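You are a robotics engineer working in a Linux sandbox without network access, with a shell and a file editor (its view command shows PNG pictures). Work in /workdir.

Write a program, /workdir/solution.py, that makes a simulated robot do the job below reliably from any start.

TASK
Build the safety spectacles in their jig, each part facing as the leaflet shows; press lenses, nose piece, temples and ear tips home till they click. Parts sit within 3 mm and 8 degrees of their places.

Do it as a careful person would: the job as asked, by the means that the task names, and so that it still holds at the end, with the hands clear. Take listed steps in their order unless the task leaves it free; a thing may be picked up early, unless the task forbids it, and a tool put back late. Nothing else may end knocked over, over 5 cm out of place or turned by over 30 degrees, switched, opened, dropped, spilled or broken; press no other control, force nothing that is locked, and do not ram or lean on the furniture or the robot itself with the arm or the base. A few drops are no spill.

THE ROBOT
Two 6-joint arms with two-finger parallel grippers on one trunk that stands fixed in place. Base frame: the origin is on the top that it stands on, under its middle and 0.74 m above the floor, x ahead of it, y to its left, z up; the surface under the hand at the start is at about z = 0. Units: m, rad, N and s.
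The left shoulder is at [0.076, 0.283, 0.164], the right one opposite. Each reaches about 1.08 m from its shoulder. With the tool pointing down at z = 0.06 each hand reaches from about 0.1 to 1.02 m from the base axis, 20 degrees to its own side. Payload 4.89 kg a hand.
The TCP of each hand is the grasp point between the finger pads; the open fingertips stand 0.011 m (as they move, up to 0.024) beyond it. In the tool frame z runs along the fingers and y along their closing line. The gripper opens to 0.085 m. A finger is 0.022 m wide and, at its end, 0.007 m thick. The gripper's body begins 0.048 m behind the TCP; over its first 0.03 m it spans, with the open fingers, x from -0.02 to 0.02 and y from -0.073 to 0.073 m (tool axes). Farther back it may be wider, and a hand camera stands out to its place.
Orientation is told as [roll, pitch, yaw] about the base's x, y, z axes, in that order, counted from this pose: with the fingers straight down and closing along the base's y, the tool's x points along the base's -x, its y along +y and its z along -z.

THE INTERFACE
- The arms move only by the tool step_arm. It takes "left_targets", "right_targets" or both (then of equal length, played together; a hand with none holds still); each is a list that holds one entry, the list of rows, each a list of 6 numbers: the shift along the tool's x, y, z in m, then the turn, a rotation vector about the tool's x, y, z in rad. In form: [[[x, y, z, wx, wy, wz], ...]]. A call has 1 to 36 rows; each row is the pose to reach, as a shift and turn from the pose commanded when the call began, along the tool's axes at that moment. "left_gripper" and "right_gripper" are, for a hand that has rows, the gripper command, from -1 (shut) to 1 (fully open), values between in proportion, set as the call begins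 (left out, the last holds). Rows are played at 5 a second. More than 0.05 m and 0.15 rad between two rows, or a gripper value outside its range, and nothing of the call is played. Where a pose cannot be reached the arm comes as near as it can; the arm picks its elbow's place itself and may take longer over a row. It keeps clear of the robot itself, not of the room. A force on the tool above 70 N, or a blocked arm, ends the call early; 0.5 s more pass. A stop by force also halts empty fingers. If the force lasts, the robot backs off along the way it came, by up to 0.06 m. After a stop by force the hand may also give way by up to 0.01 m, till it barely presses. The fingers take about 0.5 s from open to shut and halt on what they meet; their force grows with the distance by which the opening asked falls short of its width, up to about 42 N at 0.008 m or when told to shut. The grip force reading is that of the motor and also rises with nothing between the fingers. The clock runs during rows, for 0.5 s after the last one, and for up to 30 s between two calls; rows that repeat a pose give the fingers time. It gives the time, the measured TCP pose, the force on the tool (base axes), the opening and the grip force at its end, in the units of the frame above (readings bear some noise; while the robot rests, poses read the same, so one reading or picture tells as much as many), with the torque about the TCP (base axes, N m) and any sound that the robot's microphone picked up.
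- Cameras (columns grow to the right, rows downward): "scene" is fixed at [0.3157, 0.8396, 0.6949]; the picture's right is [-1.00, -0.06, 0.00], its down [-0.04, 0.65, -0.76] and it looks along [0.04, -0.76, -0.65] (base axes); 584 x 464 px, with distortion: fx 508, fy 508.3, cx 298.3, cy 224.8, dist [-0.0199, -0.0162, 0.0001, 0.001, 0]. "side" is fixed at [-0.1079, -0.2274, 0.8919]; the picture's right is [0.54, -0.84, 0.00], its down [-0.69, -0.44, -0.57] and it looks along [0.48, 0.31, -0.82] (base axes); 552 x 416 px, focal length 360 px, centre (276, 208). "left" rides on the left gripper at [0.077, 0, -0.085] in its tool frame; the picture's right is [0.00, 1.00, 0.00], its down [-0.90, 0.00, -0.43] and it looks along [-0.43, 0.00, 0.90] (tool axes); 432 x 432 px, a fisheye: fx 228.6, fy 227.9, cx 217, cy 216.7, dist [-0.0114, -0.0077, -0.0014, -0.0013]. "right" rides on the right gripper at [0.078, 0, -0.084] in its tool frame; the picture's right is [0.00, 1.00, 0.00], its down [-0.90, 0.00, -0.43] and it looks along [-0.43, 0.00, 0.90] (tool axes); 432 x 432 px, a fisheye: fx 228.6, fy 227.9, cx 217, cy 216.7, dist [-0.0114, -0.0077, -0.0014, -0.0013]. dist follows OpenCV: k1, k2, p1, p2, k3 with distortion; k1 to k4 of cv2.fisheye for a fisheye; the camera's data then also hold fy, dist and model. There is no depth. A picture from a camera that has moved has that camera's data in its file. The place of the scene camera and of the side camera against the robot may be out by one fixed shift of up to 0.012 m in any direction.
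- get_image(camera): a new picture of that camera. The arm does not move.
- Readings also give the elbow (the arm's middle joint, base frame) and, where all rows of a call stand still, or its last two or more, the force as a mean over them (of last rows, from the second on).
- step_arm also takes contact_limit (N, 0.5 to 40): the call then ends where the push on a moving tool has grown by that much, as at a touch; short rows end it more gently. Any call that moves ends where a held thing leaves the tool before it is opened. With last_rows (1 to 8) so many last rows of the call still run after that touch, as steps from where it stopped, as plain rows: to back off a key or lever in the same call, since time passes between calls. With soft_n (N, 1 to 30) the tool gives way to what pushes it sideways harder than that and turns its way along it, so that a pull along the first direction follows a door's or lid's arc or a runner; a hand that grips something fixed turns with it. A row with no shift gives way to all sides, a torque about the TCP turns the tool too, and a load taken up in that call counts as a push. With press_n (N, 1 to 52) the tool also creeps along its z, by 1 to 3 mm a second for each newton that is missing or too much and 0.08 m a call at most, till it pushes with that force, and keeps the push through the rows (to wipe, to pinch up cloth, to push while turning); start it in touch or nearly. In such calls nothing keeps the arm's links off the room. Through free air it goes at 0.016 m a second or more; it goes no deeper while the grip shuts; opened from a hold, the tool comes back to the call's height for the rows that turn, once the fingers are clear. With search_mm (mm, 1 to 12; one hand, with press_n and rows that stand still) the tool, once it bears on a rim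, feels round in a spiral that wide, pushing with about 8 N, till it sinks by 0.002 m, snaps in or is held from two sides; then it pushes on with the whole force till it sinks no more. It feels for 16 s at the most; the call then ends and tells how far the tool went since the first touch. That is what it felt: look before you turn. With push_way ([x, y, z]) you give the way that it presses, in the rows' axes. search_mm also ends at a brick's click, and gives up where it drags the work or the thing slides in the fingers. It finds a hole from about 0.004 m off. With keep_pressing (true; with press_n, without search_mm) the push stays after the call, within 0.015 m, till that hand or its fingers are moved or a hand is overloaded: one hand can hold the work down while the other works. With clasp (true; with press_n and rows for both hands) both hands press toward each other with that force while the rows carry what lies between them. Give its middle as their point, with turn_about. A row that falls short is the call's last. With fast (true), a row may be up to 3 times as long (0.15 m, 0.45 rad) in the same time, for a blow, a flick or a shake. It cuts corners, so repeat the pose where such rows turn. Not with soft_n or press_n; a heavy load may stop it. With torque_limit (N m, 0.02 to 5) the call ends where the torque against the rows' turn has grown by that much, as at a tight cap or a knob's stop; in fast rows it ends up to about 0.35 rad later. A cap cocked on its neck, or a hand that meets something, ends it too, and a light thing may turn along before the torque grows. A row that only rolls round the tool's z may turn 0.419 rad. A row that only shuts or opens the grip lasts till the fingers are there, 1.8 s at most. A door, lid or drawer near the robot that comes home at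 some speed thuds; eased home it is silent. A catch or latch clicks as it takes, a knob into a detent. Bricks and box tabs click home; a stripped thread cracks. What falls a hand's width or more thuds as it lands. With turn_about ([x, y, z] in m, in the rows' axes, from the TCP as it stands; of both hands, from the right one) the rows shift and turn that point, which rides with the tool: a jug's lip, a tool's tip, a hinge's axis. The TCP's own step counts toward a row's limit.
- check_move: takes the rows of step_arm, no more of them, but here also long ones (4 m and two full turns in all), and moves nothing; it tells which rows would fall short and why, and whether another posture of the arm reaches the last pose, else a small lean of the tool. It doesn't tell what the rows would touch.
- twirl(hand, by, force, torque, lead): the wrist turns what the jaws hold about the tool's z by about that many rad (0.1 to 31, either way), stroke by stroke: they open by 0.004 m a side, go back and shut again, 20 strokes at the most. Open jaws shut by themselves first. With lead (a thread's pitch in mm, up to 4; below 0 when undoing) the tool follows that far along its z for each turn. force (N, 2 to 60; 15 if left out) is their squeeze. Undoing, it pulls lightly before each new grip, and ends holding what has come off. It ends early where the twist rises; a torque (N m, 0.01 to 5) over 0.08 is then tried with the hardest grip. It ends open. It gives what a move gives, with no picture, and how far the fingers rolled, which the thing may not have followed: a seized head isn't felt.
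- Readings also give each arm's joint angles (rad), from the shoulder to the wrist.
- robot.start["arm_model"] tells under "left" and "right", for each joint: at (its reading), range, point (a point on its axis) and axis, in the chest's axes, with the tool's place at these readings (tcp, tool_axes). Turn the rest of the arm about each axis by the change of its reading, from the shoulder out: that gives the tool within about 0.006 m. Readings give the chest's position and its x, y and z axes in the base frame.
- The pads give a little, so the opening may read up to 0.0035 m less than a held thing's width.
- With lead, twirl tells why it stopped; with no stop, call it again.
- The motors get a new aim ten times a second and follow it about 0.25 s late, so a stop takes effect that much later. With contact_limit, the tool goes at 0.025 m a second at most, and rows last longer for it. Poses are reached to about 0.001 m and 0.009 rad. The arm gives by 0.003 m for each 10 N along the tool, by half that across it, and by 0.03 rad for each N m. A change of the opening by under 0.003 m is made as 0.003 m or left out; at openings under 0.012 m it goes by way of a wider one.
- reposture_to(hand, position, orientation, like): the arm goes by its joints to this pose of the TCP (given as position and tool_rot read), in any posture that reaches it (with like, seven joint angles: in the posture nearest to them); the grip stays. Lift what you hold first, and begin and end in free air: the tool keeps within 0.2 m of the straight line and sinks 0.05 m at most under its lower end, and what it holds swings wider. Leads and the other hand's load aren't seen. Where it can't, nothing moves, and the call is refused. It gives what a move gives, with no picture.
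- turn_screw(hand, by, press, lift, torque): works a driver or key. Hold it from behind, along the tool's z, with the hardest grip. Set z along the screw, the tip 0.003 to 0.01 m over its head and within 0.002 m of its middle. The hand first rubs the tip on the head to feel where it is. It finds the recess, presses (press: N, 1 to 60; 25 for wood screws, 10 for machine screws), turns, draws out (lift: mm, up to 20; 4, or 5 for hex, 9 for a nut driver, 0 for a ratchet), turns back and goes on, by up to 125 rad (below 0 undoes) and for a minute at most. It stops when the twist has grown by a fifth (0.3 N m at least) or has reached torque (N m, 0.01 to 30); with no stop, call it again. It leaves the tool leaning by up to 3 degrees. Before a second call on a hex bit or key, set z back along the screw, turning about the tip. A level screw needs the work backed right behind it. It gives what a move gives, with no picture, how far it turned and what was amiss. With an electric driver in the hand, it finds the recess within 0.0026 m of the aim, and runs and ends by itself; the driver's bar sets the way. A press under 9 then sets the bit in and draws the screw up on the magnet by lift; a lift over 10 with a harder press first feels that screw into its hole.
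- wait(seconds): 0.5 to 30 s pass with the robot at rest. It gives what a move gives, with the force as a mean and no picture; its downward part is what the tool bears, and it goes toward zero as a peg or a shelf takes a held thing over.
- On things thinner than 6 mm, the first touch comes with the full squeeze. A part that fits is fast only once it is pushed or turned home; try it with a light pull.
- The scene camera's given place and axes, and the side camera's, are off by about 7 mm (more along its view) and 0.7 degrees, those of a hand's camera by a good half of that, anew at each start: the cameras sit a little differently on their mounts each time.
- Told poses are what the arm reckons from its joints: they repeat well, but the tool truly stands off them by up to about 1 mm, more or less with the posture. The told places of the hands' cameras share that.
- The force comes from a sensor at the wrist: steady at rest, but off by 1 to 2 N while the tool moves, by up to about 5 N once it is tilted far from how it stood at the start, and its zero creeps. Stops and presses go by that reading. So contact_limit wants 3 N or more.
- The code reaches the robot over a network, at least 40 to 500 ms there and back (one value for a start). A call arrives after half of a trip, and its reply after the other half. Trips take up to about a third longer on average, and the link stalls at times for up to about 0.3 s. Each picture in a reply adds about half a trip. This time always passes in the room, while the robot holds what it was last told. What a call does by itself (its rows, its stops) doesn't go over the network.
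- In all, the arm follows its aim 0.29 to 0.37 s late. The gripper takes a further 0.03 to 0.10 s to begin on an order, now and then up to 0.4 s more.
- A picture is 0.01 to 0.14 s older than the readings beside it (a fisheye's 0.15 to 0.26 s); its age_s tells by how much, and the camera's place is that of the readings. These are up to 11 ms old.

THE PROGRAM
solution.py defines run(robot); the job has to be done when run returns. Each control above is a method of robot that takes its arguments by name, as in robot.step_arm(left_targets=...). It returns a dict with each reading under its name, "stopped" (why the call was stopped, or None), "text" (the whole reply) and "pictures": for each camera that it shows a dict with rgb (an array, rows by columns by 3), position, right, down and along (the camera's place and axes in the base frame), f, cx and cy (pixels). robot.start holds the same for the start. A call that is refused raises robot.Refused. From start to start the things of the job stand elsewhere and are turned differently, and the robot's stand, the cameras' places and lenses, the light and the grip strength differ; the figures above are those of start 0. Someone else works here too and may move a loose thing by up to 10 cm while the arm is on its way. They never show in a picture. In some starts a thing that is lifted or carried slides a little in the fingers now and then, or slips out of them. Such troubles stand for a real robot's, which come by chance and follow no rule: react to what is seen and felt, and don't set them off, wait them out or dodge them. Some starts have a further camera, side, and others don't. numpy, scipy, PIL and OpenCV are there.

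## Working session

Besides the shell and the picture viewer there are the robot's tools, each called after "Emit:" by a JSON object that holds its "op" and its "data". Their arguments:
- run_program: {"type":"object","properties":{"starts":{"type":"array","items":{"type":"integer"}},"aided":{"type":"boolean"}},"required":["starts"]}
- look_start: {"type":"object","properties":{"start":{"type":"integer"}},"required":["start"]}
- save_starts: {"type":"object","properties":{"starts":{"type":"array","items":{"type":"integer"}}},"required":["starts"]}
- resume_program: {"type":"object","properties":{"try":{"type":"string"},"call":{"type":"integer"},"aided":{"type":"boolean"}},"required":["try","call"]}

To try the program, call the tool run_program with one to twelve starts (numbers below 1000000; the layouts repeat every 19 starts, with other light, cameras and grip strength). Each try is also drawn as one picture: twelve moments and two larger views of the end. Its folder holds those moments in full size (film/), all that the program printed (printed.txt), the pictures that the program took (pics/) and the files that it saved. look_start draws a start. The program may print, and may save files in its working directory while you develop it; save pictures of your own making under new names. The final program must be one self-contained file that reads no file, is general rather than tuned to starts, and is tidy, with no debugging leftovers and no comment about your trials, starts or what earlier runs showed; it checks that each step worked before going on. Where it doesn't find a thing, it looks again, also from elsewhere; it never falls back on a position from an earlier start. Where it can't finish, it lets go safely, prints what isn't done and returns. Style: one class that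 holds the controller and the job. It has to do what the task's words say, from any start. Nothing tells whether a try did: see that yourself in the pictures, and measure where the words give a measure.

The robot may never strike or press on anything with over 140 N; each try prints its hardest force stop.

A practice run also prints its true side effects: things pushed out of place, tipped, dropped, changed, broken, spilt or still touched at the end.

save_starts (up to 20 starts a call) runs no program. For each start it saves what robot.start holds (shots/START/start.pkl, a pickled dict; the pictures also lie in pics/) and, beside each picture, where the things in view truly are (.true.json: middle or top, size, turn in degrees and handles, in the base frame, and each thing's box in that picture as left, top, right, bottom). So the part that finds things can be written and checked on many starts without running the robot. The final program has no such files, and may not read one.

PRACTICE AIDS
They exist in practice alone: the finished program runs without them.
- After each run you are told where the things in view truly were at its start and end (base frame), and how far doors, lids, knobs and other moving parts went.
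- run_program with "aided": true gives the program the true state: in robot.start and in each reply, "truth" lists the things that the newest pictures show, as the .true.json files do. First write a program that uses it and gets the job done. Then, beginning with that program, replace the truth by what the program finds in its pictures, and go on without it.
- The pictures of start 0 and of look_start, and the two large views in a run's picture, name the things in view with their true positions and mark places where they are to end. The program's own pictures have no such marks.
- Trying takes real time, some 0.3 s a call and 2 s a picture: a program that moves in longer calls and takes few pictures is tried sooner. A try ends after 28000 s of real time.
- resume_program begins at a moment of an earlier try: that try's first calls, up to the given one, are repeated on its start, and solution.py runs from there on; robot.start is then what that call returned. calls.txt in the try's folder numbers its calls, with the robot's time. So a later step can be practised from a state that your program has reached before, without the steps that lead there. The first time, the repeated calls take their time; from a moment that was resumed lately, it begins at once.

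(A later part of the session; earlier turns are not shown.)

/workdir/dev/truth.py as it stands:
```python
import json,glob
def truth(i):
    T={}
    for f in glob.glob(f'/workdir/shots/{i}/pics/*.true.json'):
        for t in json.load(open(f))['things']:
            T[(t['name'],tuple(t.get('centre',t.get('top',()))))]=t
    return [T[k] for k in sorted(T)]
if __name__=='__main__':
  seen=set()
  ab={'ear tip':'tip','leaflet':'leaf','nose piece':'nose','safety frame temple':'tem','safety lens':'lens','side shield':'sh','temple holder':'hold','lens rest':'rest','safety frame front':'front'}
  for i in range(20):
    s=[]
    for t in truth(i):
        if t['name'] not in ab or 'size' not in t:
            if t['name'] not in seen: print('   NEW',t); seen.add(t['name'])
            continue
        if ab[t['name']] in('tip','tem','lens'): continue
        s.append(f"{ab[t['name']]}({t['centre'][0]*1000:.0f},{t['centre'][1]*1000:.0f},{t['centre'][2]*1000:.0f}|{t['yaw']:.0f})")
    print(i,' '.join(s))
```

```bash
cd /workdir; sed -n 371,735p src/40_robot.py
```

```text
        raise RuntimeError(f"the {kind} is not where it was seen")

    def refine(self, part, views):
        """Fits a loose part's pose closely to views."""
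        ways = freedom(part.pose, (2, 2, 2, 4, 4, 4), pose(centre(part.kind, part.pose)))
        part.pose = fit(SHAPES[part.kind], COLOURS[part.kind], part.pose, views, ways, self.screens(part),
                        (4, 3, 2, 2)).pose

    def fit_frame(self, views):
        """Fits the frame and its temples, which have a little play in the jig, to views."""
        T, temples = in_jig(self.frame.pose), self.all_of("temple", built=True)
        shape = SHAPES["frame"] + [apply(temple.seat, piece) for temple in temples for piece in SHAPES["temple"]]
        lean = 0.3 if temples else 0.1
        found = fit(shape, "striped", T, views, freedom(T, (1.5, 1.5, 0.7, lean, lean, 0.7)),
                    self.screens(self.frame, self.jig, *temples), (6, 4, 2, 2))
        self.note("frame", found, self.frame)
        if found.count > 100 and found.support < 0.15:
            raise RuntimeError("the frame is not where it was")
        return found.pose

    # ------------------------------------------------------------ choosing a grip

    def passable(self, space, T, opening, height):
        """Whether a hand can come straight down to T from a height."""
        balls = hand_balls(opening)
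        return all(self.room(space, shift(z=z) @ T, balls) > 0.0004
                   for z in np.linspace(0, height, int(height / 0.02) + 2))

    def choose_grip(self, part, start, end, height, spaces, options):
        """The best hand and grip of the options to take a part from start and lower it from a height to end."""
        ends = [end, end @ turn("z", 180)] if part.kind == "lens" else [end]

        def cost(option):
            grip, roll, spare, end = option
            return (grip.cost + roll / 900 - 100 * spare + gap(start, end)[1] / 900
                    + sum(((180 - tilt(T @ grip.tool)) / 40) ** 2 for T in (start, end)))

        failures = {}
        for option in sorted(itertools.product(options, (0, 180), (2 * SPARE, SPARE), ends), key=cost):
            grip, roll, spare, end = option
            tool = grip.tool @ turn("z", roll)
            for space in spaces:
                key = space.hand, grip.group, roll, spare, id(end)
                if failures.get(key, 0) < 3:
                    if (self.passable(space, start @ tool, grip.width + spare, APPROACH[part.kind])
                            and self.passable(space, end @ tool, grip.width + SPARE, height)):
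                        return SimpleNamespace(hand=space.hand, part=part, tool=tool, width=grip.width, end=end,
                                               opening=grip.width + spare, cost=cost(option), building=True)
                    failures[key] = failures.get(key, 0) + 1
        return None

    def table_poses(self, part, goal, rest):
        """Poses on free spots of the table in which a part could rest on its way to the goal."""
        kind, size = part.kind, np.ptp(skin(part.kind), axis=0).max()
        around = packed(TRUNK + self.clutter + self.boxes(part))
        spots = [spot for spot in lattice((0.18, -0.34, 0.03), (0.46, 0.34, 0.03), 0.04).reshape(-1, 3)
                 if clearance(np.array([[*spot, 0.01 + size / 2]]), around) > 0.03]
        spots.sort(key=lambda spot: norm(2 * spot - goal[:3, 3] - part.pose[:3, 3]))
        for spot, yaw in itertools.product(spots[:15:3], (0, 45, -45, 90, -90, 135, -135, 180)):
            T = turn("z", heading(goal) + yaw) @ rest
            T[:3, 3] = (spot - centre(kind, T)) * [1, 1, 0]
            yield shift(z=-apply(T, skin(kind))[:, 2].min()) @ T

    def plan(self, part, goal, hands):
        """A grip that takes a part to its goal or, failing that, to a better place to take it from."""
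        kind, height = part.kind, RIM[part.kind] + 0.03
        spaces = [self.space(hand, part, other_at=self.parking(OTHER[hand], part)) for hand in hands]
        pack, goal = spaces[0].pack, shift(z=CATCH[kind] * (kind == "lens")) @ goal
        builders = roomy(kind, goal, [grip for grip in grips(kind) if grip.builds], pack)
        direct = self.choose_grip(part, part.pose, goal, height, spaces, roomy(kind, part.pose, builders, pack))
        if direct:
            return direct
        takers = roomy(kind, part.pose, grips(kind), pack)
        for rest in RESTS[kind][kind not in STANDING:]:
            halfway = kind in STANDING and part.pose[2, 2] < -0.5 < rest[2, 2] < 0.5
            for T in self.table_poses(part, goal, rest):
                now, later = roomy(kind, T, takers, pack), roomy(kind, T, builders, pack)
                if not now or not (later or halfway):
                    break
                first = self.choose_grip(part, part.pose, T, 0.03, spaces, now)
                if first and (halfway or self.choose_grip(part, T, goal, height, spaces, later)):
                    first.building = False
                    return first
        return None

    def confirm(self, plan):
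        """Whether the hand has a way, which the robot permits, to both ends of a plan."""
        self.set_fingers(plan.hand, plan.opening)
        space = self.space(plan.hand, plan.part)
        for T, opening in ((plan.part.pose @ plan.tool, plan.opening), (plan.end @ plan.tool, plan.width + SPARE)):
            if self.route(space, T, hand_balls(opening)) is None:
                self.refused.append((plan.hand, T))
                return False
        return True

    # ------------------------------------------------------------ handling

    def pick(self, plan, views):
        """Grips a part, after a last look from just above it."""
        hand, part = plan.hand, plan.part
        height = APPROACH[part.kind]
        self.travel(hand, shift(z=height) @ part.pose @ plan.tool)
        view, before = self.look(hand), part.pose
        there = fit(SHAPES[part.kind], COLOURS[part.kind], before, [view], freedom(before, (1.5, 1.5, 0.5, 1, 1, 2)),
                    self.screens(part), (4, 2))
        self.note("there", there, part)
        if there.count > 20 and there.support < (0.15 if part.kind == "side shield" else 0.35):
            self.forget(part)
            raise RuntimeError(f"the {part.kind} has moved")
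        self.refine(part, views + [view])
        target = part.pose @ plan.tool
        self.descend(hand, target, height - 0.005)
        if self.feel(hand, shift(z=0.002) @ target, 0.004) or self.feel(hand, target, 0.001):
            if self.height_over(hand, target) > 0.002:
                self.rise(hand, height)
                raise RuntimeError(f"the fingers met something by the {part.kind}")
        self.set_fingers(hand, 0.0)
        width = self.reading[hand + "_width"]
        self.note("grip", width=width, height=self.height_over(hand, target))
        if abs(width - plan.width) > min(0.003, 0.5 * plan.width):
            self.set_fingers(hand, plan.opening)
            self.rise(hand, height)
            raise RuntimeError(f"the grip on the {part.kind} missed")
        plan.tool, plan.origin = centred(part.kind, inverse(part.pose) @ self.tool(hand), plan.width), part.pose
        self.held = plan

    def let_go(self, height):
        """Opens the fingers a little and leaves straight up."""
        plan, self.held = self.held, None
        plan.part.pose = self.tool(plan.hand) @ inverse(plan.tool)
        self.set_fingers(plan.hand, plan.width + SPARE)
        self.rise(plan.hand, height)

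    def set_down(self, T):
        """Lowers the held part onto the place T and lets go of it."""
        plan = self.held
        hand, target = plan.hand, T @ plan.tool
        self.travel(hand, shift(z=0.03) @ target)
        if not self.feel(hand, shift(z=0.005) @ target, 0.005):
            self.feel(hand, shift(z=-0.004) @ target, 0.001)
        self.let_go(APPROACH[plan.part.kind])

    def seat_pose(self, kind, seat):
        """Where a part belongs: shields and tips follow the temple that they go on."""
        if kind in ("side shield", "ear tip"):
            temple = min(self.all_of("temple", built=True), key=lambda one: norm((one.seat - seat)[:2, 3]))
            return temple.pose @ inverse(temple.nominal) @ seat
        return self.frame.pose @ seat

    def fit_held(self, views, spread, starts=((0, 0, 0),)):
        """Fits the held part to views, letting it slide and swivel between the pads."""
        plan = self.held
        pads = self.tool(plan.hand) @ shift(z=finger_reach(plan.width) - 0.004)
        results = []
        for x, z, angle in starts:
            T = pads @ shift(x * MM, 0, z * MM) @ turn("y", angle) @ inverse(pads) @ plan.part.pose
            ways = freedom(T, (spread[0], 0.5, spread[0], 0.2, spread[1], 0.2), pads)
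            results.append(fit(SHAPES[plan.part.kind], COLOURS[plan.part.kind], T, views, ways,
                               self.screens(plan.part), (6, 4, 2, 2)))
        return max(results, key=lambda found: (2 * found.support - 1) * found.count)

    def watch(self):
        """Views of the held part from the other hand, lined up by the frame that both see."""
        plan = self.held
        other = OTHER[plan.hand]
        views = self.look_round(other, plan.part, 2, (), self.tool(plan.hand)[:3, 1], 0.16, (45, 62, 78))
        for view in views:
            view.camera = self.frame.pose @ inverse(self.fit_frame([view])) @ view.camera
        self.park(other)
        return views

    def line_up(self, seat, doubtful):
        """Brings the held part over its seat and measures both; gives the tool's goal."""
        plan = self.held
        hand, part = plan.hand, plan.part
        self.travel(hand, shift(z=RIM[part.kind] + 0.028) @ self.seat_pose(part.kind, seat) @ plan.tool)
        part.pose = self.tool(hand) @ inverse(plan.tool)
        view = self.look(hand)
        self.place_frame(self.fit_frame([view]))
        found = self.fit_held([view], (0.5, 0.4))
        self.note("held", found, part)
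        if doubtful or found.count > 20 and (found.support < 0.4 or gap(found.pose, part.pose)[0] > 0.0015):
            found = self.fit_held([view] + self.watch(), (3, 5), itertools.product((0, -4, 4), (0, 4), (0, -7, 7)))
            self.note("watched", found, part)
        if found.support > 0.4:
            plan.tool = inverse(found.pose) @ self.tool(hand)
        return self.seat_pose(part.kind, seat) @ plan.tool

    def height_over(self, hand, goal):
        return self.tool(hand)[2, 3] - goal[2, 3]

    def press(self, hand, travel):
        """Pushes down harder and harder till a click is heard, then takes the push off again."""
        start, touch, idle = self.aims[hand], self.tool(hand), self.reading[hand + "_contact_force"][2]
        depth = travel + 0.005
        while not self.snapped and depth < travel + 0.03:
            deeper = shift(z=-depth) @ start
            if not self.play(hand, straight(self.aims[hand], deeper, 0.002) + [deeper]):
                break
            push = self.reading[hand + "_contact_force"][2] - idle
            if push > 50:
                break
            depth += min(0.003, (55 - push) * 0.0003)
        self.note("press", push=self.reading[hand + "_contact_force"][2] - idle, sunk=self.height_over(hand, touch))
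        self.play(hand, straight(self.aims[hand], shift(z=self.height_over(hand, touch)) @ start, 0.004))

    def press_on_top(self, hand, part):
        """Presses a part that lies in its seat with the shut fingers."""
        self.set_fingers(hand, 0.0)
        tool = self.aims[hand]
        top = apply(part.pose, (0, 0, skin(part.kind)[:, 2].max()))
        target = pose(top - finger_reach(0.0) * tool[:3, 2], tool[:3, :3])
        self.line(hand, shift(z=0.012) @ target, 0.008)
        self.feel(hand, shift(z=-0.004) @ target, 0.001)
        self.press(hand, CATCH[part.kind])
        self.rise(hand, 0.04)

    def enter(self, seat):
        """Lowers the held part into the mouth of its seat and gives the tool's goal."""
        hand, kind = self.held.hand, self.held.part.kind
        inside = RIM[kind] - 0.01 if kind == "side shield" else (RIM[kind] + CATCH[kind]) / 2 + 0.0005
        for attempt, (dx, dy) in enumerate(((0, 0), (0, 0), (0, 1.3), (0, -1.3), (1.3, 0), (-1.3, 0))):
            goal = self.line_up(seat, attempt in (1, 4))
            aside = self.frame.pose[:3, :3] @ (dx, dy + 2.6 * (kind == "side shield"), 0) * MM
            mouth = shift(*aside) @ goal
            self.descend(hand, mouth, RIM[kind] + 0.015)
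            touched = (self.feel(hand, shift(z=RIM[kind] + 0.004) @ mouth, 0.004)
                       or self.feel(hand, shift(z=RIM[kind] - 0.012) @ mouth, 0.001))
            self.note("touch" if touched else "no touch", height=self.height_over(hand, goal))
            if attempt and kind in ("nose piece", "temple") and inside < self.height_over(hand, goal) < 0.01:
                self.play(hand, [self.aims[hand]] * 3, press_n=12, search_mm=4,
                          push_way=(-self.aims[hand][2, :3]).tolist())
                self.aims[hand] = self.tool(hand)
                self.note("search", height=self.height_over(hand, goal))
            if self.snapped or self.height_over(hand, goal) < inside and (touched or kind == "side shield"):
                return goal
            self.rise(hand, 0.02, 0.003)
        raise RuntimeError(f"the {kind} does not go in")

    def slide_on(self, goal):
        """Guides a threaded shield down its tapering temple."""
        hand = self.held.hand
        if not any(self.feel(hand, shift(z=height) @ goal, 0.005, 10) for height in (0.075, 0.005)
                   if self.height_over(hand, goal) > height):
            self.feel(hand, shift(z=-0.002) @ goal, 0.001, 6)
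        self.note("slid", height=self.height_over(hand, goal))

    def drive_home(self, seat, goal):
        """Takes the held part, which is in the mouth of its seat, all the way and checks that it sits there."""
        hand, part = self.held.hand, self.held.part
        if part.kind == "side shield":
            self.slide_on(goal)
        elif part.kind != "lens":
            self.press(hand, CATCH[part.kind])
        self.let_go({"lens": 0.015, "temple": 0.065}.get(part.kind, 0.045))
        part.pose = self.seat_pose(part.kind, seat)
        if part.kind in ("lens", "nose piece") and not self.snapped:
            self.press_on_top(hand, part)
        if part.kind == "side shield":
            self.examine(hand, part)
            self.note("shield", SimpleNamespace(pose=part.pose, support=part.score, count=0),
                      SimpleNamespace(kind=part.kind, pose=self.seat_pose(part.kind, seat)))
            if not self.in_mouth(part, seat, 0.003):
                raise RuntimeError("the side shield is not down on its temple")
        elif not self.snapped:
            raise RuntimeError(f"the {part.kind} did not click")
        self.count_in(hand, part, seat)

    def in_mouth(self, part, seat, height):
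        """Whether a part lies in line with its seat and at most a height over it."""
        off = inverse(self.seat_pose(part.kind, seat)) @ part.pose
        return norm(off[:2, 3]) < 0.004 and off[2, 3] < height and gap(off, np.eye(4))[1] < 15

    def count_in(self, hand, part, seat):
        """Takes a part as built in. A temple is measured, for the parts that go on it."""
        part.pose = self.seat_pose(part.kind, seat)
        part.nominal, part.seat = seat, inverse(self.frame.pose) @ part.pose
        if part.kind == "temple":
            views = self.look_round(hand, part, 2, (), part.pose[:3, 0], 0.17)
            self.place_frame(self.fit_frame(views))
            found = fit(SHAPES["temple"], "striped", part.pose, views,
                        freedom(part.pose, (0.2, 0.2, 0.3, 0.5, 0.5, 0.5)), self.screens(part), (5, 3, 2))
            self.note("temple", found, part)
            part.pose, part.seat = found.pose, inverse(self.frame.pose) @ found.pose

    def note(self, *what, **more):
        pass

    # ------------------------------------------------------------ the job

    def choose_part(self, kind, seat):
        """The loose part for a seat: the one that leaves the shorter way for its twin."""
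        seats = [self.frame.pose @ other for step, other in STEPS[len(self.all_of(*HOLDS, built=True)):]
                 if step == kind]
        loose = self.all_of(kind, built=False)
        if not loose:
            raise RuntimeError(f"no {kind} is to be seen")
        return min(loose, key=lambda part: norm((part.pose - seats[0])[:3, 3]) - norm((part.pose - seats[-1])[:3, 3])
                   + (part.score < 0.6) - self.in_mouth(part, seat, RIM[kind]))

    def do_step(self, kind, seat):
        """Builds one part in, by way of other places on the table if it lies awkwardly."""
        self.snapped, self.refused = False, []
        part, looker, views = self.choose_part(kind, seat), None, []
        for _ in range(16):
            goal = self.seat_pose(kind, seat)
            hands = sorted(HANDS, key=lambda hand: norm(self.arms[hand].base - (part.pose + goal)[:3, 3] / 2)
                           - (hand == looker))
            plan = self.plan(part, goal, hands)
            hand = plan.hand if plan else hands[0]
            if hand != looker:
                self.park(OTHER[hand], part)
                looker, views = hand, self.examine(hand, part)
            elif plan is None:
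                break
            elif self.confirm(plan):
                self.note("plan", plan, part)
                waiting = plan.building and self.in_mouth(part, seat, RIM[kind] - 0.003)
                self.pick(plan, views)
                if waiting:
                    return self.drive_home(seat, goal @ plan.tool)
                self.rise(hand, 0.035, 0.006)
                if plan.building:
                    seat = seat if gap(plan.end, goal)[1] < 90 else seat @ turn("z", 180)
                    return self.drive_home(seat, self.enter(seat))
                self.set_down(plan.end)
                looker = None
        raise RuntimeError(f"no grip takes the {kind} to its seat")

    def clear_away(self):
        """Puts a held part back, or down where it is, and takes both hands out of the way."""
        if self.held:
            try:
                self.set_down(self.held.origin)
            except RuntimeError:
                if self.held:
                    self.feel(self.held.hand, shift(z=-0.3) @ self.aims[self.held.hand], 0.004)
                    self.let_go(0.05)
        for hand in sorted(HANDS, key=lambda hand: self.aims[hand][2, 3]):
            if gap(self.aims[hand], PARKED[hand])[0] > 0.02 and not self.travel(hand, PARKED[hand], required=False):
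                self.feel(hand, shift(z=0.1) @ self.aims[hand], 0.005, 10)
                self.park(hand)

    def build(self):
        troubles, known, stale = 0, False, False
        while troubles < 14 and (steps := STEPS[len(self.all_of(*HOLDS, built=True)):]):
            try:
                if not known:
                    self.get_bearings()
                elif stale:
                    self.clear_away()
                    self.take_stock(self.overview())
                known, stale = True, False
                self.do_step(*steps[0])
            except (RuntimeError, self.robot.Refused) as trouble:
                self.note("trouble", trouble)
                print(f"{steps[0][0]}: {trouble}")
                troubles, stale = troubles + 1, True
        self.clear_away()
        left = [kind for kind, _ in STEPS[len(self.all_of(*HOLDS, built=True)):]]
        print("not done: " + ", ".join(left) if left else "the spectacles are built")


def run(robot):
    SpectacleBuilder(robot).build()
```

```bash
cd /workdir; cat dev/hx.py dev/wrap.py dev/build.sh dev/lib.py dev/x_head.py; ls runs | tail -40; nproc; free -m
```

```text
"""kinematic harness: hx.py layouts... (rN = random variant)"""
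from lib import *
from truth import truth
import os
VERB=os.environ.get('V')
class Fake:
    Refused=KeyError
    def __init__(s):
        s.T={'left':hand_pose((.6,.35,.35)),'right':hand_pose((.55,-.14,.35))}; s.w={h:.085 for h in HANDS}; s.rows=0; s.calls=0
        s.start=dict(s.read(),arm_model=ARM); s.start['chest position']=[0,0,.164]
    def read(s):
        r=dict(stopped=None,text='')
        for h in HANDS: r[h+'_position']=s.T[h][:3,3]; r[h+'_tool_rot']=Rotation.from_matrix((s.T[h]@DOWN)[:3,:3]).as_euler('xyz'); r[h+'_width']=s.w[h]; r[h+'_contact_force']=[0,0,0]
        return r
    def step_arm(s,**k):
        h='left' if 'left_targets' in k else 'right'; rows=k[h+'_targets'][0]; s.T[h]=s.T[h]@twist(np.array(rows[-1])); s.rows+=len(rows); s.calls+=1
        s.w[h]=(k[h+'_gripper']+1)/2*WIDEST
        if s.w[h]<1e-6: s.w[h]=s.b.curw
        return s.read()
    def check_move(s,**k): s.calls+=1; return dict(text='')
def layout(i):
    T=truth(i); g=lambda n:[t for t in T if t['name']==n]; out=[]
    f=g('safety frame front'); c=f[0]['centre'] if f else np.add(g('sealed poly bag box')[0]['centre'],[-.38,.52,0])
    F=shift(c[0],c[1],.026)@turn('z',-90); out+=[('frame',F),('jig',F@shift(z=-.026))]
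    l=g('leaflet')[0]; out.append(('leaflet',pose([*l['centre'][:2],0])@turn('z',l['yaw'])@shift(y=-.095)@turn('x',-27)))
    for n,k,loc in (('safety lens','lens rest',(0,.031)),('safety frame temple','holder',(-.06,.002))):
        ts=g(n); m=np.mean([t['centre'] for t in ts],0); out.append((k,pose([*m[:2],0])@turn('z',ts[0]['yaw'])@shift(-loc[0],-loc[1])))
    for n in ('safety lens','safety frame temple','ear tip','nose piece','side shield'):
        for t in g(n):
            k=NM.get(n,n); P=truepose(t)
            if k=='side shield' and t['tilt']>45: P=turn('z',t['yaw'])@turn('y',90); P[:3,3]=np.array([*t['centre'][:2],.0046])-centre(k,P)
            if k=='nose piece': P=truepose(dict(t,tilt=15,centre=[*t['centre'][:2],.0062]))
            out.append((k,P))
    return out
def randomise(out,seed,kinds=('side shield','nose piece'),lying=0.15):
    rg=np.random.default_rng(seed); keep=[o for o in out if o[0] not in kinds]
    for k,_ in [o for o in out if o[0] in kinds]:
        while True:
            rest=RESTS[k][rg.integers(1,len(RESTS[k]))] if (rg.random()<lying and (k!='nose piece' or lying>.5)) or k in('temple','ear tip') else RESTS[k][0]
            P=turn('z',rg.uniform(-180,180))@rest; p=np.array([rg.uniform(.1,.46),rg.uniform(-.35,.3),0]); P[:3,3]=(p-centre(k,P))*[1,1,0]; P=shift(z=-apply(P,skin(k))[:,2].min())@P
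            pk=packed(TRUNK+[b for kk,T in keep for b in solids(T,BULK[kk])])
            if clearance(np.pad(apply(P,skin(k)),((0,0),(0,1))),pk)>.004 and min(norm((p-a.base)[:2]) for a in ARMS.values())>.14: keep.append((k,P)); break
    return keep
class B(SpectacleBuilder):
    curw=0.01
    def note(s,tag,a=None,part=None,**m):
        if tag=='plan': s.curw=a.width; s.out.append('%s%s%s%d/%d%s'%(part.kind[:4],':',a.hand[0],180-tilt(part.pose@a.tool),180-tilt(a.end@a.tool),'' if a.building else '(VIA)')+('^' if getattr(a,'short',0) else ''))
        if tag=='trouble': s.out.append('####'+str(a)); s.bad+=1
        if VERB and tag in('plan','trouble'): print('   ',s.out[-1],part and P3(part.pose),'%.1f'%(time.time()-s.t0))
        if s.bad>1: raise StopIteration
    def look(s,hand): s.pics+=1; return SimpleNamespace(camera=s.aims[hand]@pose(CAMERA),hand=hand)
    def get_bearings(s):
        s.overview()
        for k,T in s.lay: s.add(k,T)
        s.frame,s.jig=s.things[:2]; s.clutter=[]; s.clutter=s.backdrop() if hasattr(s,'backdrop') else []
        for h in HANDS[::-1]: s.park(OTHER[h]); s.look_round(h,s.frame,4,distance=.125)
    def take_stock(s,v): pass
    def search(s,kind,views,low,high,step,skipped=None):
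        if len(views)<2: s.out.append('views%d'%len(views))
        return [(1.,skipped.pose)] if len(views)>1 else []
    def refine(s,*a): pass
    def fit_frame(s,v): return s.frame.pose
    def fit_held(s,*a,**k): return SimpleNamespace(pose=s.held.part.pose,support=1.,count=100)
    def press(s,*a,**k): s.snapped=True; return True
    def feel(s,hand,T,stride,force=4): s.play(hand,straight(s.aims[hand],T,stride)); return False
    def grope(s,goal,*a,**k): s.play(s.held.hand,[shift(z=CATCH[s.held.part.kind] if s.held.part.kind!='side shield' else .1)@goal]); return True
    def set_down(s,T):
        p=s.held; SpectacleBuilder.set_down(s,T); p.part.pose=T
def fit(shape,colour,T,*a,**k): return SimpleNamespace(pose=T,support=1.,count=100)
import lib; lib.fit=fit
def go(lay,name):
    r=Fake(); b=B(r); r.b=b; b.lay=lay; b.out=[]; b.bad=0; b.pics=0; b.t0=time.time()
    import io,contextlib
    try:
        with contextlib.redirect_stdout(sys.stdout if VERB else io.StringIO()): b.build()
    except StopIteration: pass
    n=len(b.all_of(*HOLDS,built=True))
    print(name,'OK ' if n==9 and not b.bad else 'BAD',n,'rows',r.rows,'calls',r.calls,'pics',b.pics,'cpu %.0f'%(time.time()-b.t0),' '.join(b.out),flush=True); return b
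if __name__=='__main__':
    for a in sys.argv[1:]:
        if a[0]=='r': go(randomise(layout(int(a[1:])%19),int(a[1:])),a)
        elif a[0]=='d': n=int(a[1:]); go(randomise(layout(n%19),n,('lens','nose piece','temple','ear tip')[n%4:][:1],1.),a)
        else: go(layout(int(a)),a)


# ======== development wrapper: logging only
import pickle, time, traceback
_NM={'safety lens':'lens','safety frame temple':'temple','safety frame front':'frame','temple holder':'holder'}
_F=open('notes.txt','w')
def _say(*a): print(*a,file=_F,flush=True)
class _Spy:
    rel=None; seen={}
    def __init__(s,robot): s.r=robot; s.start=robot.start; s.log=[]; s.truth=[]; s.n=0; s.b=None; s.Refused=robot.Refused; s.t=0; s.events=[]
    def __getattr__(s,name):
        def call(**kw):
            if name=='step_arm': kw=_meddle(s,kw)
            r=getattr(s.r,name)(**kw); s.n+=1; s.t=r.get('time',s.t)
            e=dict(n=s.n,call=name,kw=kw,read={k:v for k,v in r.items() if k not in('pictures','arm_model')})
            if name=='get_image':
                p=dict(r['pictures'][kw['camera']]); p['rgb']=cv2.imencode('.jpg',p['rgb'],[cv2.IMWRITE_JPEG_QUALITY,98,cv2.IMWRITE_JPEG_SAMPLING_FACTOR,cv2.IMWRITE_JPEG_SAMPLING_FACTOR_444])[1]; e['pic']=p; s.truth=r.get('truth') or []
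                b=s.b; e['things']=[dict(vars(t)) for t in b.things]; e['mounts']=dict(b.mounts); e['clutter']=b.clutter; e['where']=[f.name for f in traceback.extract_stack()][-6:-1]
                e['held']=b.held and dict(kind=b.held.part.kind,tool=b.held.tool,hand=b.held.hand,width=b.held.width,index=[t is b.held.part for t in b.things].index(True))
            elif name=='check_move':
                if 'every row' not in r['text']: _say('   ?',s.n,r['text'][:170])
            else:
                ex=[l[:140] for l in r['text'].split('\n') if not l.startswith(('left_','right_','chest','time','left joints','right joints')) and 'changed by as much' not in l and l!='heard: snap']
                if ex: _say('   !',s.n,ex)
                s.watch(r)
            s.log.append(e); return r
        return call
    def watch(s,r):
        b=s.b; tr=[x for x in r.get('truth') or [] if 'centre' in x]; mine=None
        if b.held:
            h=b.held.hand; T=pose(r[h+'_position'],Rotation.from_euler('xyz',r[h+'_tool_rot']).as_matrix())@DOWN
            P=T@inverse(b.held.tool); m=centre(b.held.part.kind,P)
            c=[x for x in tr if _NM.get(x['name'],x['name'])==b.held.part.kind]
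            if c:
                mine=min(c,key=lambda x:norm(x['centre']-m)); rel=apply(inverse(T),mine['centre'])*1000
                if s.rel is not None and norm(rel-s.rel)>2: _say('   SLID',s.n,b.held.part.kind,np.round(rel-s.rel,1).tolist(),'y%d t%d'%((heading(P)-mine['yaw']+180)%360-180,tilt(P)-mine['tilt']),'w %.1f'%(r[h+'_width']*1000)); s.rel=rel; s.events.append('slid%d'%s.n)
                if s.rel is None: s.rel=rel
        else: s.rel=None
        now={}
        for x in tr: now.setdefault(x['name'],[]).append(x['centre'])
            old=s.seen.get(k)
            if old and len(old)==len(v) and not(b.held and _NM.get(k,k)==b.held.part.kind):
                for c in v:
                    d=min(norm(np.subtract(c,o)) for o in old)
                    if d>0.0035: _say('   MOVED',s.n,k,'by %d to'%(d*1000),np.round(np.array(c)*1000).astype(int).tolist()); s.events.append('moved%d'%s.n)
        s.seen=now
def _meddle(spy,kw): return kw
def _err(spy,t):
    c=[x for x in spy.truth if _NM.get(x['name'],x['name'])==t.kind]
    if not c or t.kind not in HOLDS: return ''
    m=centre(t.kind,t.pose)-t.pose[:3,2]*(.003 if t.kind=='temple' else 0); x=min(c,key=lambda x:norm(x['centre']-m))
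    return 'err %s y%d t%d'%(np.round((m-x['centre'])*1000,1).tolist(),round((heading(t.pose)-x['yaw']+180)%360-180),round(tilt(t.pose)-x['tilt']))
def _note(self,tag,a=None,part=None,**more):
    spy=self.robot; o=' '.join('%s %.1f'%(k,v if k=='push' else v*1000) for k,v in more.items())
    if tag=='plan': o='%s %s lean %d/%d w %.1f open %.0f cost %.1f score %.2f %s %s'%(part.kind,a.hand,180-tilt(part.pose@a.tool),180-tilt(a.end@a.tool),a.width*1000,a.opening*1000,a.cost,part.score,'' if a.building else 'VIA TABLE',_err(spy,part))
    elif tag=='trouble': o='#### '+str(a)
    elif a is not None: o='sup %.2f n %d moved %s %s'%(a.support,a.count,np.round(between(part.pose,a.pose)*1000,1).tolist(),_err(spy,SimpleNamespace(kind=part.kind,pose=a.pose)))
    _say(' ' if tag!='plan' else '',spy.n,tag,o,'snap' if tag=='press' and self.snapped else '')
SpectacleBuilder.note=_note
_stock=SpectacleBuilder.take_stock
def _take(self,views):
    _stock(self,views); spy=self.robot; keep=spy.truth; spy.truth=[x for e in [e for e in spy.log if 'pic' in e][-8:] for x in e['read'].get('truth') or []][::-1]
    _say(spy.n,'stock',' | '.join('%s %.2f %s'%(t.kind[:4],t.score,_err(spy,t)[4:] or np.round(t.pose[:2,3]*1000).tolist()) for t in self.things if t.seat is None and t.kind in HOLDS),'clutter',len(self.clutter)); spy.truth=keep
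SpectacleBuilder.take_stock=_take
def run(robot):
    spy=_Spy(robot); t0=time.time(); c0=time.process_time()
    try:
        spy.b=SpectacleBuilder(spy); spy.b.build()
    except Exception: print(traceback.format_exc()[-700:])
    pickle.dump(spy.log,open('log.pkl','wb'))
    print('END built %d calls %d sim %d real %d cpu %d'%(sum(t.seat is not None for t in spy.b.things),spy.n,spy.t,time.time()-t0,time.process_time()-c0),' '.join(spy.events[:12]))
#!/bin/bash
cd /workdir; cat src/*.py > solution.py; [ "$1" = final ] || cat dev/wrap.py >> solution.py; python -c "import ast;ast.parse(open('solution.py').read())"; wc -l solution.py
import glob as _g
for _f in sorted(_g.glob('/workdir/src/*.py')): exec(compile(open(_f).read(),_f,'exec'))
from show import load
from mont import mont
from cam import View
def mkview(pic):
    R=np.array([pic['right'],pic['down'],pic['along']],float).T; u,_,vt=np.linalg.svd(R)
    op=np.zeros(pic['rgb'].shape[:2],np.float32); cv2.circle(op,(int(pic['cx']),int(pic['cy'])),int(pic['f']*1.02),1,-1)
    return SimpleNamespace(rgb=pic['rgb'].astype(np.float32),told=pose(pic['position'],u@vt),focal=np.array([pic['f'],pic['fy']]),centre=np.array([pic['cx'],pic['cy']]),dist=np.array(pic['dist']),open=op)
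def draw(view,shape,T,sc=4,pad=15,col=(0,255,255)):
    i,j,s,n=outline(view,shape,T); C=np.concatenate(shape); uv=pixels(view,apply(T,C[i]+s*(C[j]-C[i])))
    lo=np.clip(uv.min(0)-pad,0,9999).astype(int); hi=(uv.max(0)+pad).astype(int)
    im=cv2.resize(np.clip(view.rgb[lo[1]:hi[1],lo[0]:hi[0],::-1],0,255).astype(np.uint8),None,fx=sc,fy=sc,interpolation=cv2.INTER_CUBIC)
    for p in uv: cv2.circle(im,tuple(np.rint((p-lo+0.5)*sc-0.5).astype(int)),1,col,-1)
    return im
def shapefit(views,likes,build,x0,sig,reaches=(8,5,3,2,2,2)):
    """build(x)-> shape, list of camera-from-object poses"""
    x0=np.array(x0,float); x=x0.copy(); sig=np.array(sig,float)
    for reach in reaches:
        shape,Ts=build(x); C=np.concatenate(shape); obs=[]
        for v,l,T in zip(views,likes,Ts):
            i,j,s,n=outline(v,shape,T); uv=pixels(v,apply(T,C[i]+s*(C[j]-C[i]))); o,w,_=find_edges(v,l,uv,n,reach)
            obs.append((i,j,s,n,uv+o[:,None]*n,w))
        def res(x):
            shape,Ts=build(x); C=np.concatenate(shape)
            return np.concatenate([((pixels(v,apply(T,C[i]+s*(C[j]-C[i])))-t)*n).sum(1) for v,T,(i,j,s,n,t,w) in zip(views,Ts,obs)])
        W=np.concatenate([o[5] for o in obs]); r=res(x)
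        J=np.array([(res(x+e)-r)/0.01 for e in np.diag(sig*0.01)]).T; dz=np.zeros(len(x))
        for _ in range(5):
            w=W/(1+((r+J@dz)/(0.25*reach))**2)
            H=J.T@(J*w[:,None])+np.eye(len(x)); dz=-np.linalg.solve(H,J.T@(w*r)+(x-x0)/sig)
        x=x+dz*sig
    r=res(x); print('median px',np.median(np.abs(r[W>0.3])),'n',(W>0.3).sum(),'of',len(W))
    return x,np.sqrt(np.diag(np.linalg.inv(H)))*sig
import pickle,time,sys,re
ARM=eval(re.search(r'^ARM= (.*)$',open('/workdir/dev/base2.py').read(),re.M).group(1))
ARMS={h:arm_build(ARM[h],np.array([0,0,.164])) for h in HANDS}
TRUNKB=link_balls([(np.array([0,0,0.]),np.array([0,0,.04]),.05),(np.array([-.07,0,.085]),np.array([.045,0,.085]),.033),(np.array([0,0,.1]),np.array([-.13,0,.7]),.022)])
def oldview(l):
    b=[TRUNKB]
    for h in HANDS:
        b+=[link_balls(posture(ARMS[h],l['tool'][h]).links),carry(l['tool'][h],hand_balls(l['read'][h+'_width']))]
    v=make_view(l['pic'],np.concatenate(b)); v.hand=l['cam']; v.name=l['name']; return v
def alltruth(L):
    T={}
    for l in L:
        for t in l['truth'] or []: T[(t['name'],tuple(t.get('centre',())))]=t
    return [T[k] for k in sorted(T)]
def overlay(v,extra=None):
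    im=v.rgb[:,:,::-1].copy(); im[v.open<0.5]=im[v.open<0.5]*0.6+[100,0,100]; return np.clip(im,0,255).astype(np.uint8)
def P3(T): return np.round(T[:3,3]*1000,1).tolist(),round(heading(T),1),round(tilt(T),1)
def rlog(run):
    import glob
    L=pickle.load(open(glob.glob('/workdir/runs/%s*/log.pkl'%run)[0],'rb')); last={}
    for e in L:
        if 'left_position' in e['read']: last=e['read']
        else: e['read']=dict(last,**e['read'])
    return L
_GR={}
def builder(e):
    """an offline builder in the state of a logged picture"""
    start=dict(e['read']); start['arm_model']=ARM; start['chest position']=[0.0001,0,.164]
    b=SpectacleBuilder(SimpleNamespace(start=start))
    b.things=[SimpleNamespace(**t) for t in e['things']]; b.mounts=dict(e['mounts']); b.clutter=e['clutter']
    b.frame=([t for t in b.things if t.kind=='frame']+[None])[0]
    b.jig=([t for t in b.things if t.kind=='jig']+[None])[0]; b.robot.check_move=lambda **k:{'text':''}
    if e.get('held') and 'index' in e['held']: b.held=SimpleNamespace(**e['held'],part=b.things[e['held']['index']])
    for h in HANDS: b.openings[h]=min(start[h+'_width'],WIDEST)
    return b
def logview(e,b=None):
    b0=builder_light(e); p=dict(e['pic']); p['rgb']=cv2.imdecode(p['rgb'],1)
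    v=make_view(p,b0); v.hand=e['kw']['camera']; v.n=e['n']
    if b: b.settle([v])
    else: seat_view(v,e['mounts'][v.hand])
    return v
def toolof(read,h): return pose(read[h+'_position'],Rotation.from_euler('xyz',read[h+'_tool_rot']).as_matrix())@DOWN
def builder_light(e):
    b=[TRUNK_BALLS]
    for h in HANDS:
        T=toolof(e['read'],h); hb=carry(T,hand_balls(e['read'][h+'_width'])); b+=[link_balls(posture(ARMS[h],T).links),hb[hb[:,3]>.005] if e.get('held') and e['held']['hand']==h else hb]
    return np.concatenate(b)
NM={'safety lens':'lens','safety frame temple':'temple','safety frame front':'frame','temple holder':'holder'}
def truepose(t):
    k=NM.get(t['name'],t['name']); T=turn('z',t['yaw'])
    if k=='nose piece' and t['tilt']==15: T=T@turn('x',15)
    T[:3,3]=np.array(t['centre'])-centre(k,T)+([0,0,.003] if k=='temple' else 0); return T
import numpy as np
def show(tag,r,h,name):
    tr=[(t['centre'],t['yaw'],t['tilt']) for t in r.get('truth') or [] if name in t['name'] or 'front' in t['name']]
    ex=[l[:150] for l in r['text'].split('\n') if not l.startswith(('left_','right_','chest','time','left joints','right joints'))]
    print(tag,'%.0fs'%r['time'],r[h+'_position'],r[h+'_contact_force'],r[h+'_width'],ex,tr)
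def go(robot,h,rows,**k): return robot.step_arm(**{h+'_targets':[[list(map(float,r))+[0.]*(6-len(r)) for r in rows]]},**k)
002_start0
003_start0
004_start0
005_start0
005_start1
005_start2
005_start3
005_start4
005_start5
005_start6
006_start0
007_start0
008_start0
009_start0
010_start0
011_start0
012_start0
013_start0
014_start0
015_start0
016_start0
017_start0
018_start0
019_start1
019_start2
019_start3
020_start0
020_start1
020_start2
020_start3
021_start3
022_start3
2
               total        used        free      shared  buff/cache   available
Mem:            3984         322        3586          13         301        3661
Swap:              0           0           0
```

```bash
cd /workdir/dev; (timeout 550 python hx.py 0 1 2 3 > /tmp/hx_a.txt 2>&1 &) ; timeout 550 python hx.py 4 5 6 7 > /tmp/hx_b.txt 2>&1; sleep 5; cat /tmp/hx_a.txt /tmp/hx_b.txt
```

```text
0 BAD 0 rows 1678 calls 234 pics 52 cpu 22 lens:l0/0 ####the lens does not go in lens:l0/0 ####the lens does not go in
1 BAD 0 rows 1453 calls 217 pics 52 cpu 9 lens:l0/0 ####the lens does not go in lens:l0/0 ####the lens does not go in
2 BAD 0 rows 1451 calls 218 pics 52 cpu 44 lens:l0/0 ####the lens does not go in lens:l0/0 ####the lens does not go in
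3 BAD 0 rows 1484 calls 223 pics 52 cpu 17 lens:l0/0 ####the lens does not go in lens:l0/0 ####the lens does not go in
4 BAD 0 rows 1073 calls 157 pics 40 cpu 49 lens:r0/0 ####no clear way for the right hand lens:r0/0 ####no clear way for the right hand
5 BAD 0 rows 1419 calls 218 pics 52 cpu 14 lens:l0/0 ####the lens does not go in lens:l0/0 ####the lens does not go in
6 BAD 0 rows 1529 calls 226 pics 52 cpu 25 lens:r0/0 ####the lens does not go in lens:r0/0 ####the lens does not go in
7 BAD 0 rows 1598 calls 226 pics 52 cpu 23 lens:l0/0 ####the lens does not go in lens:l0/0 ####the lens does not go in
```

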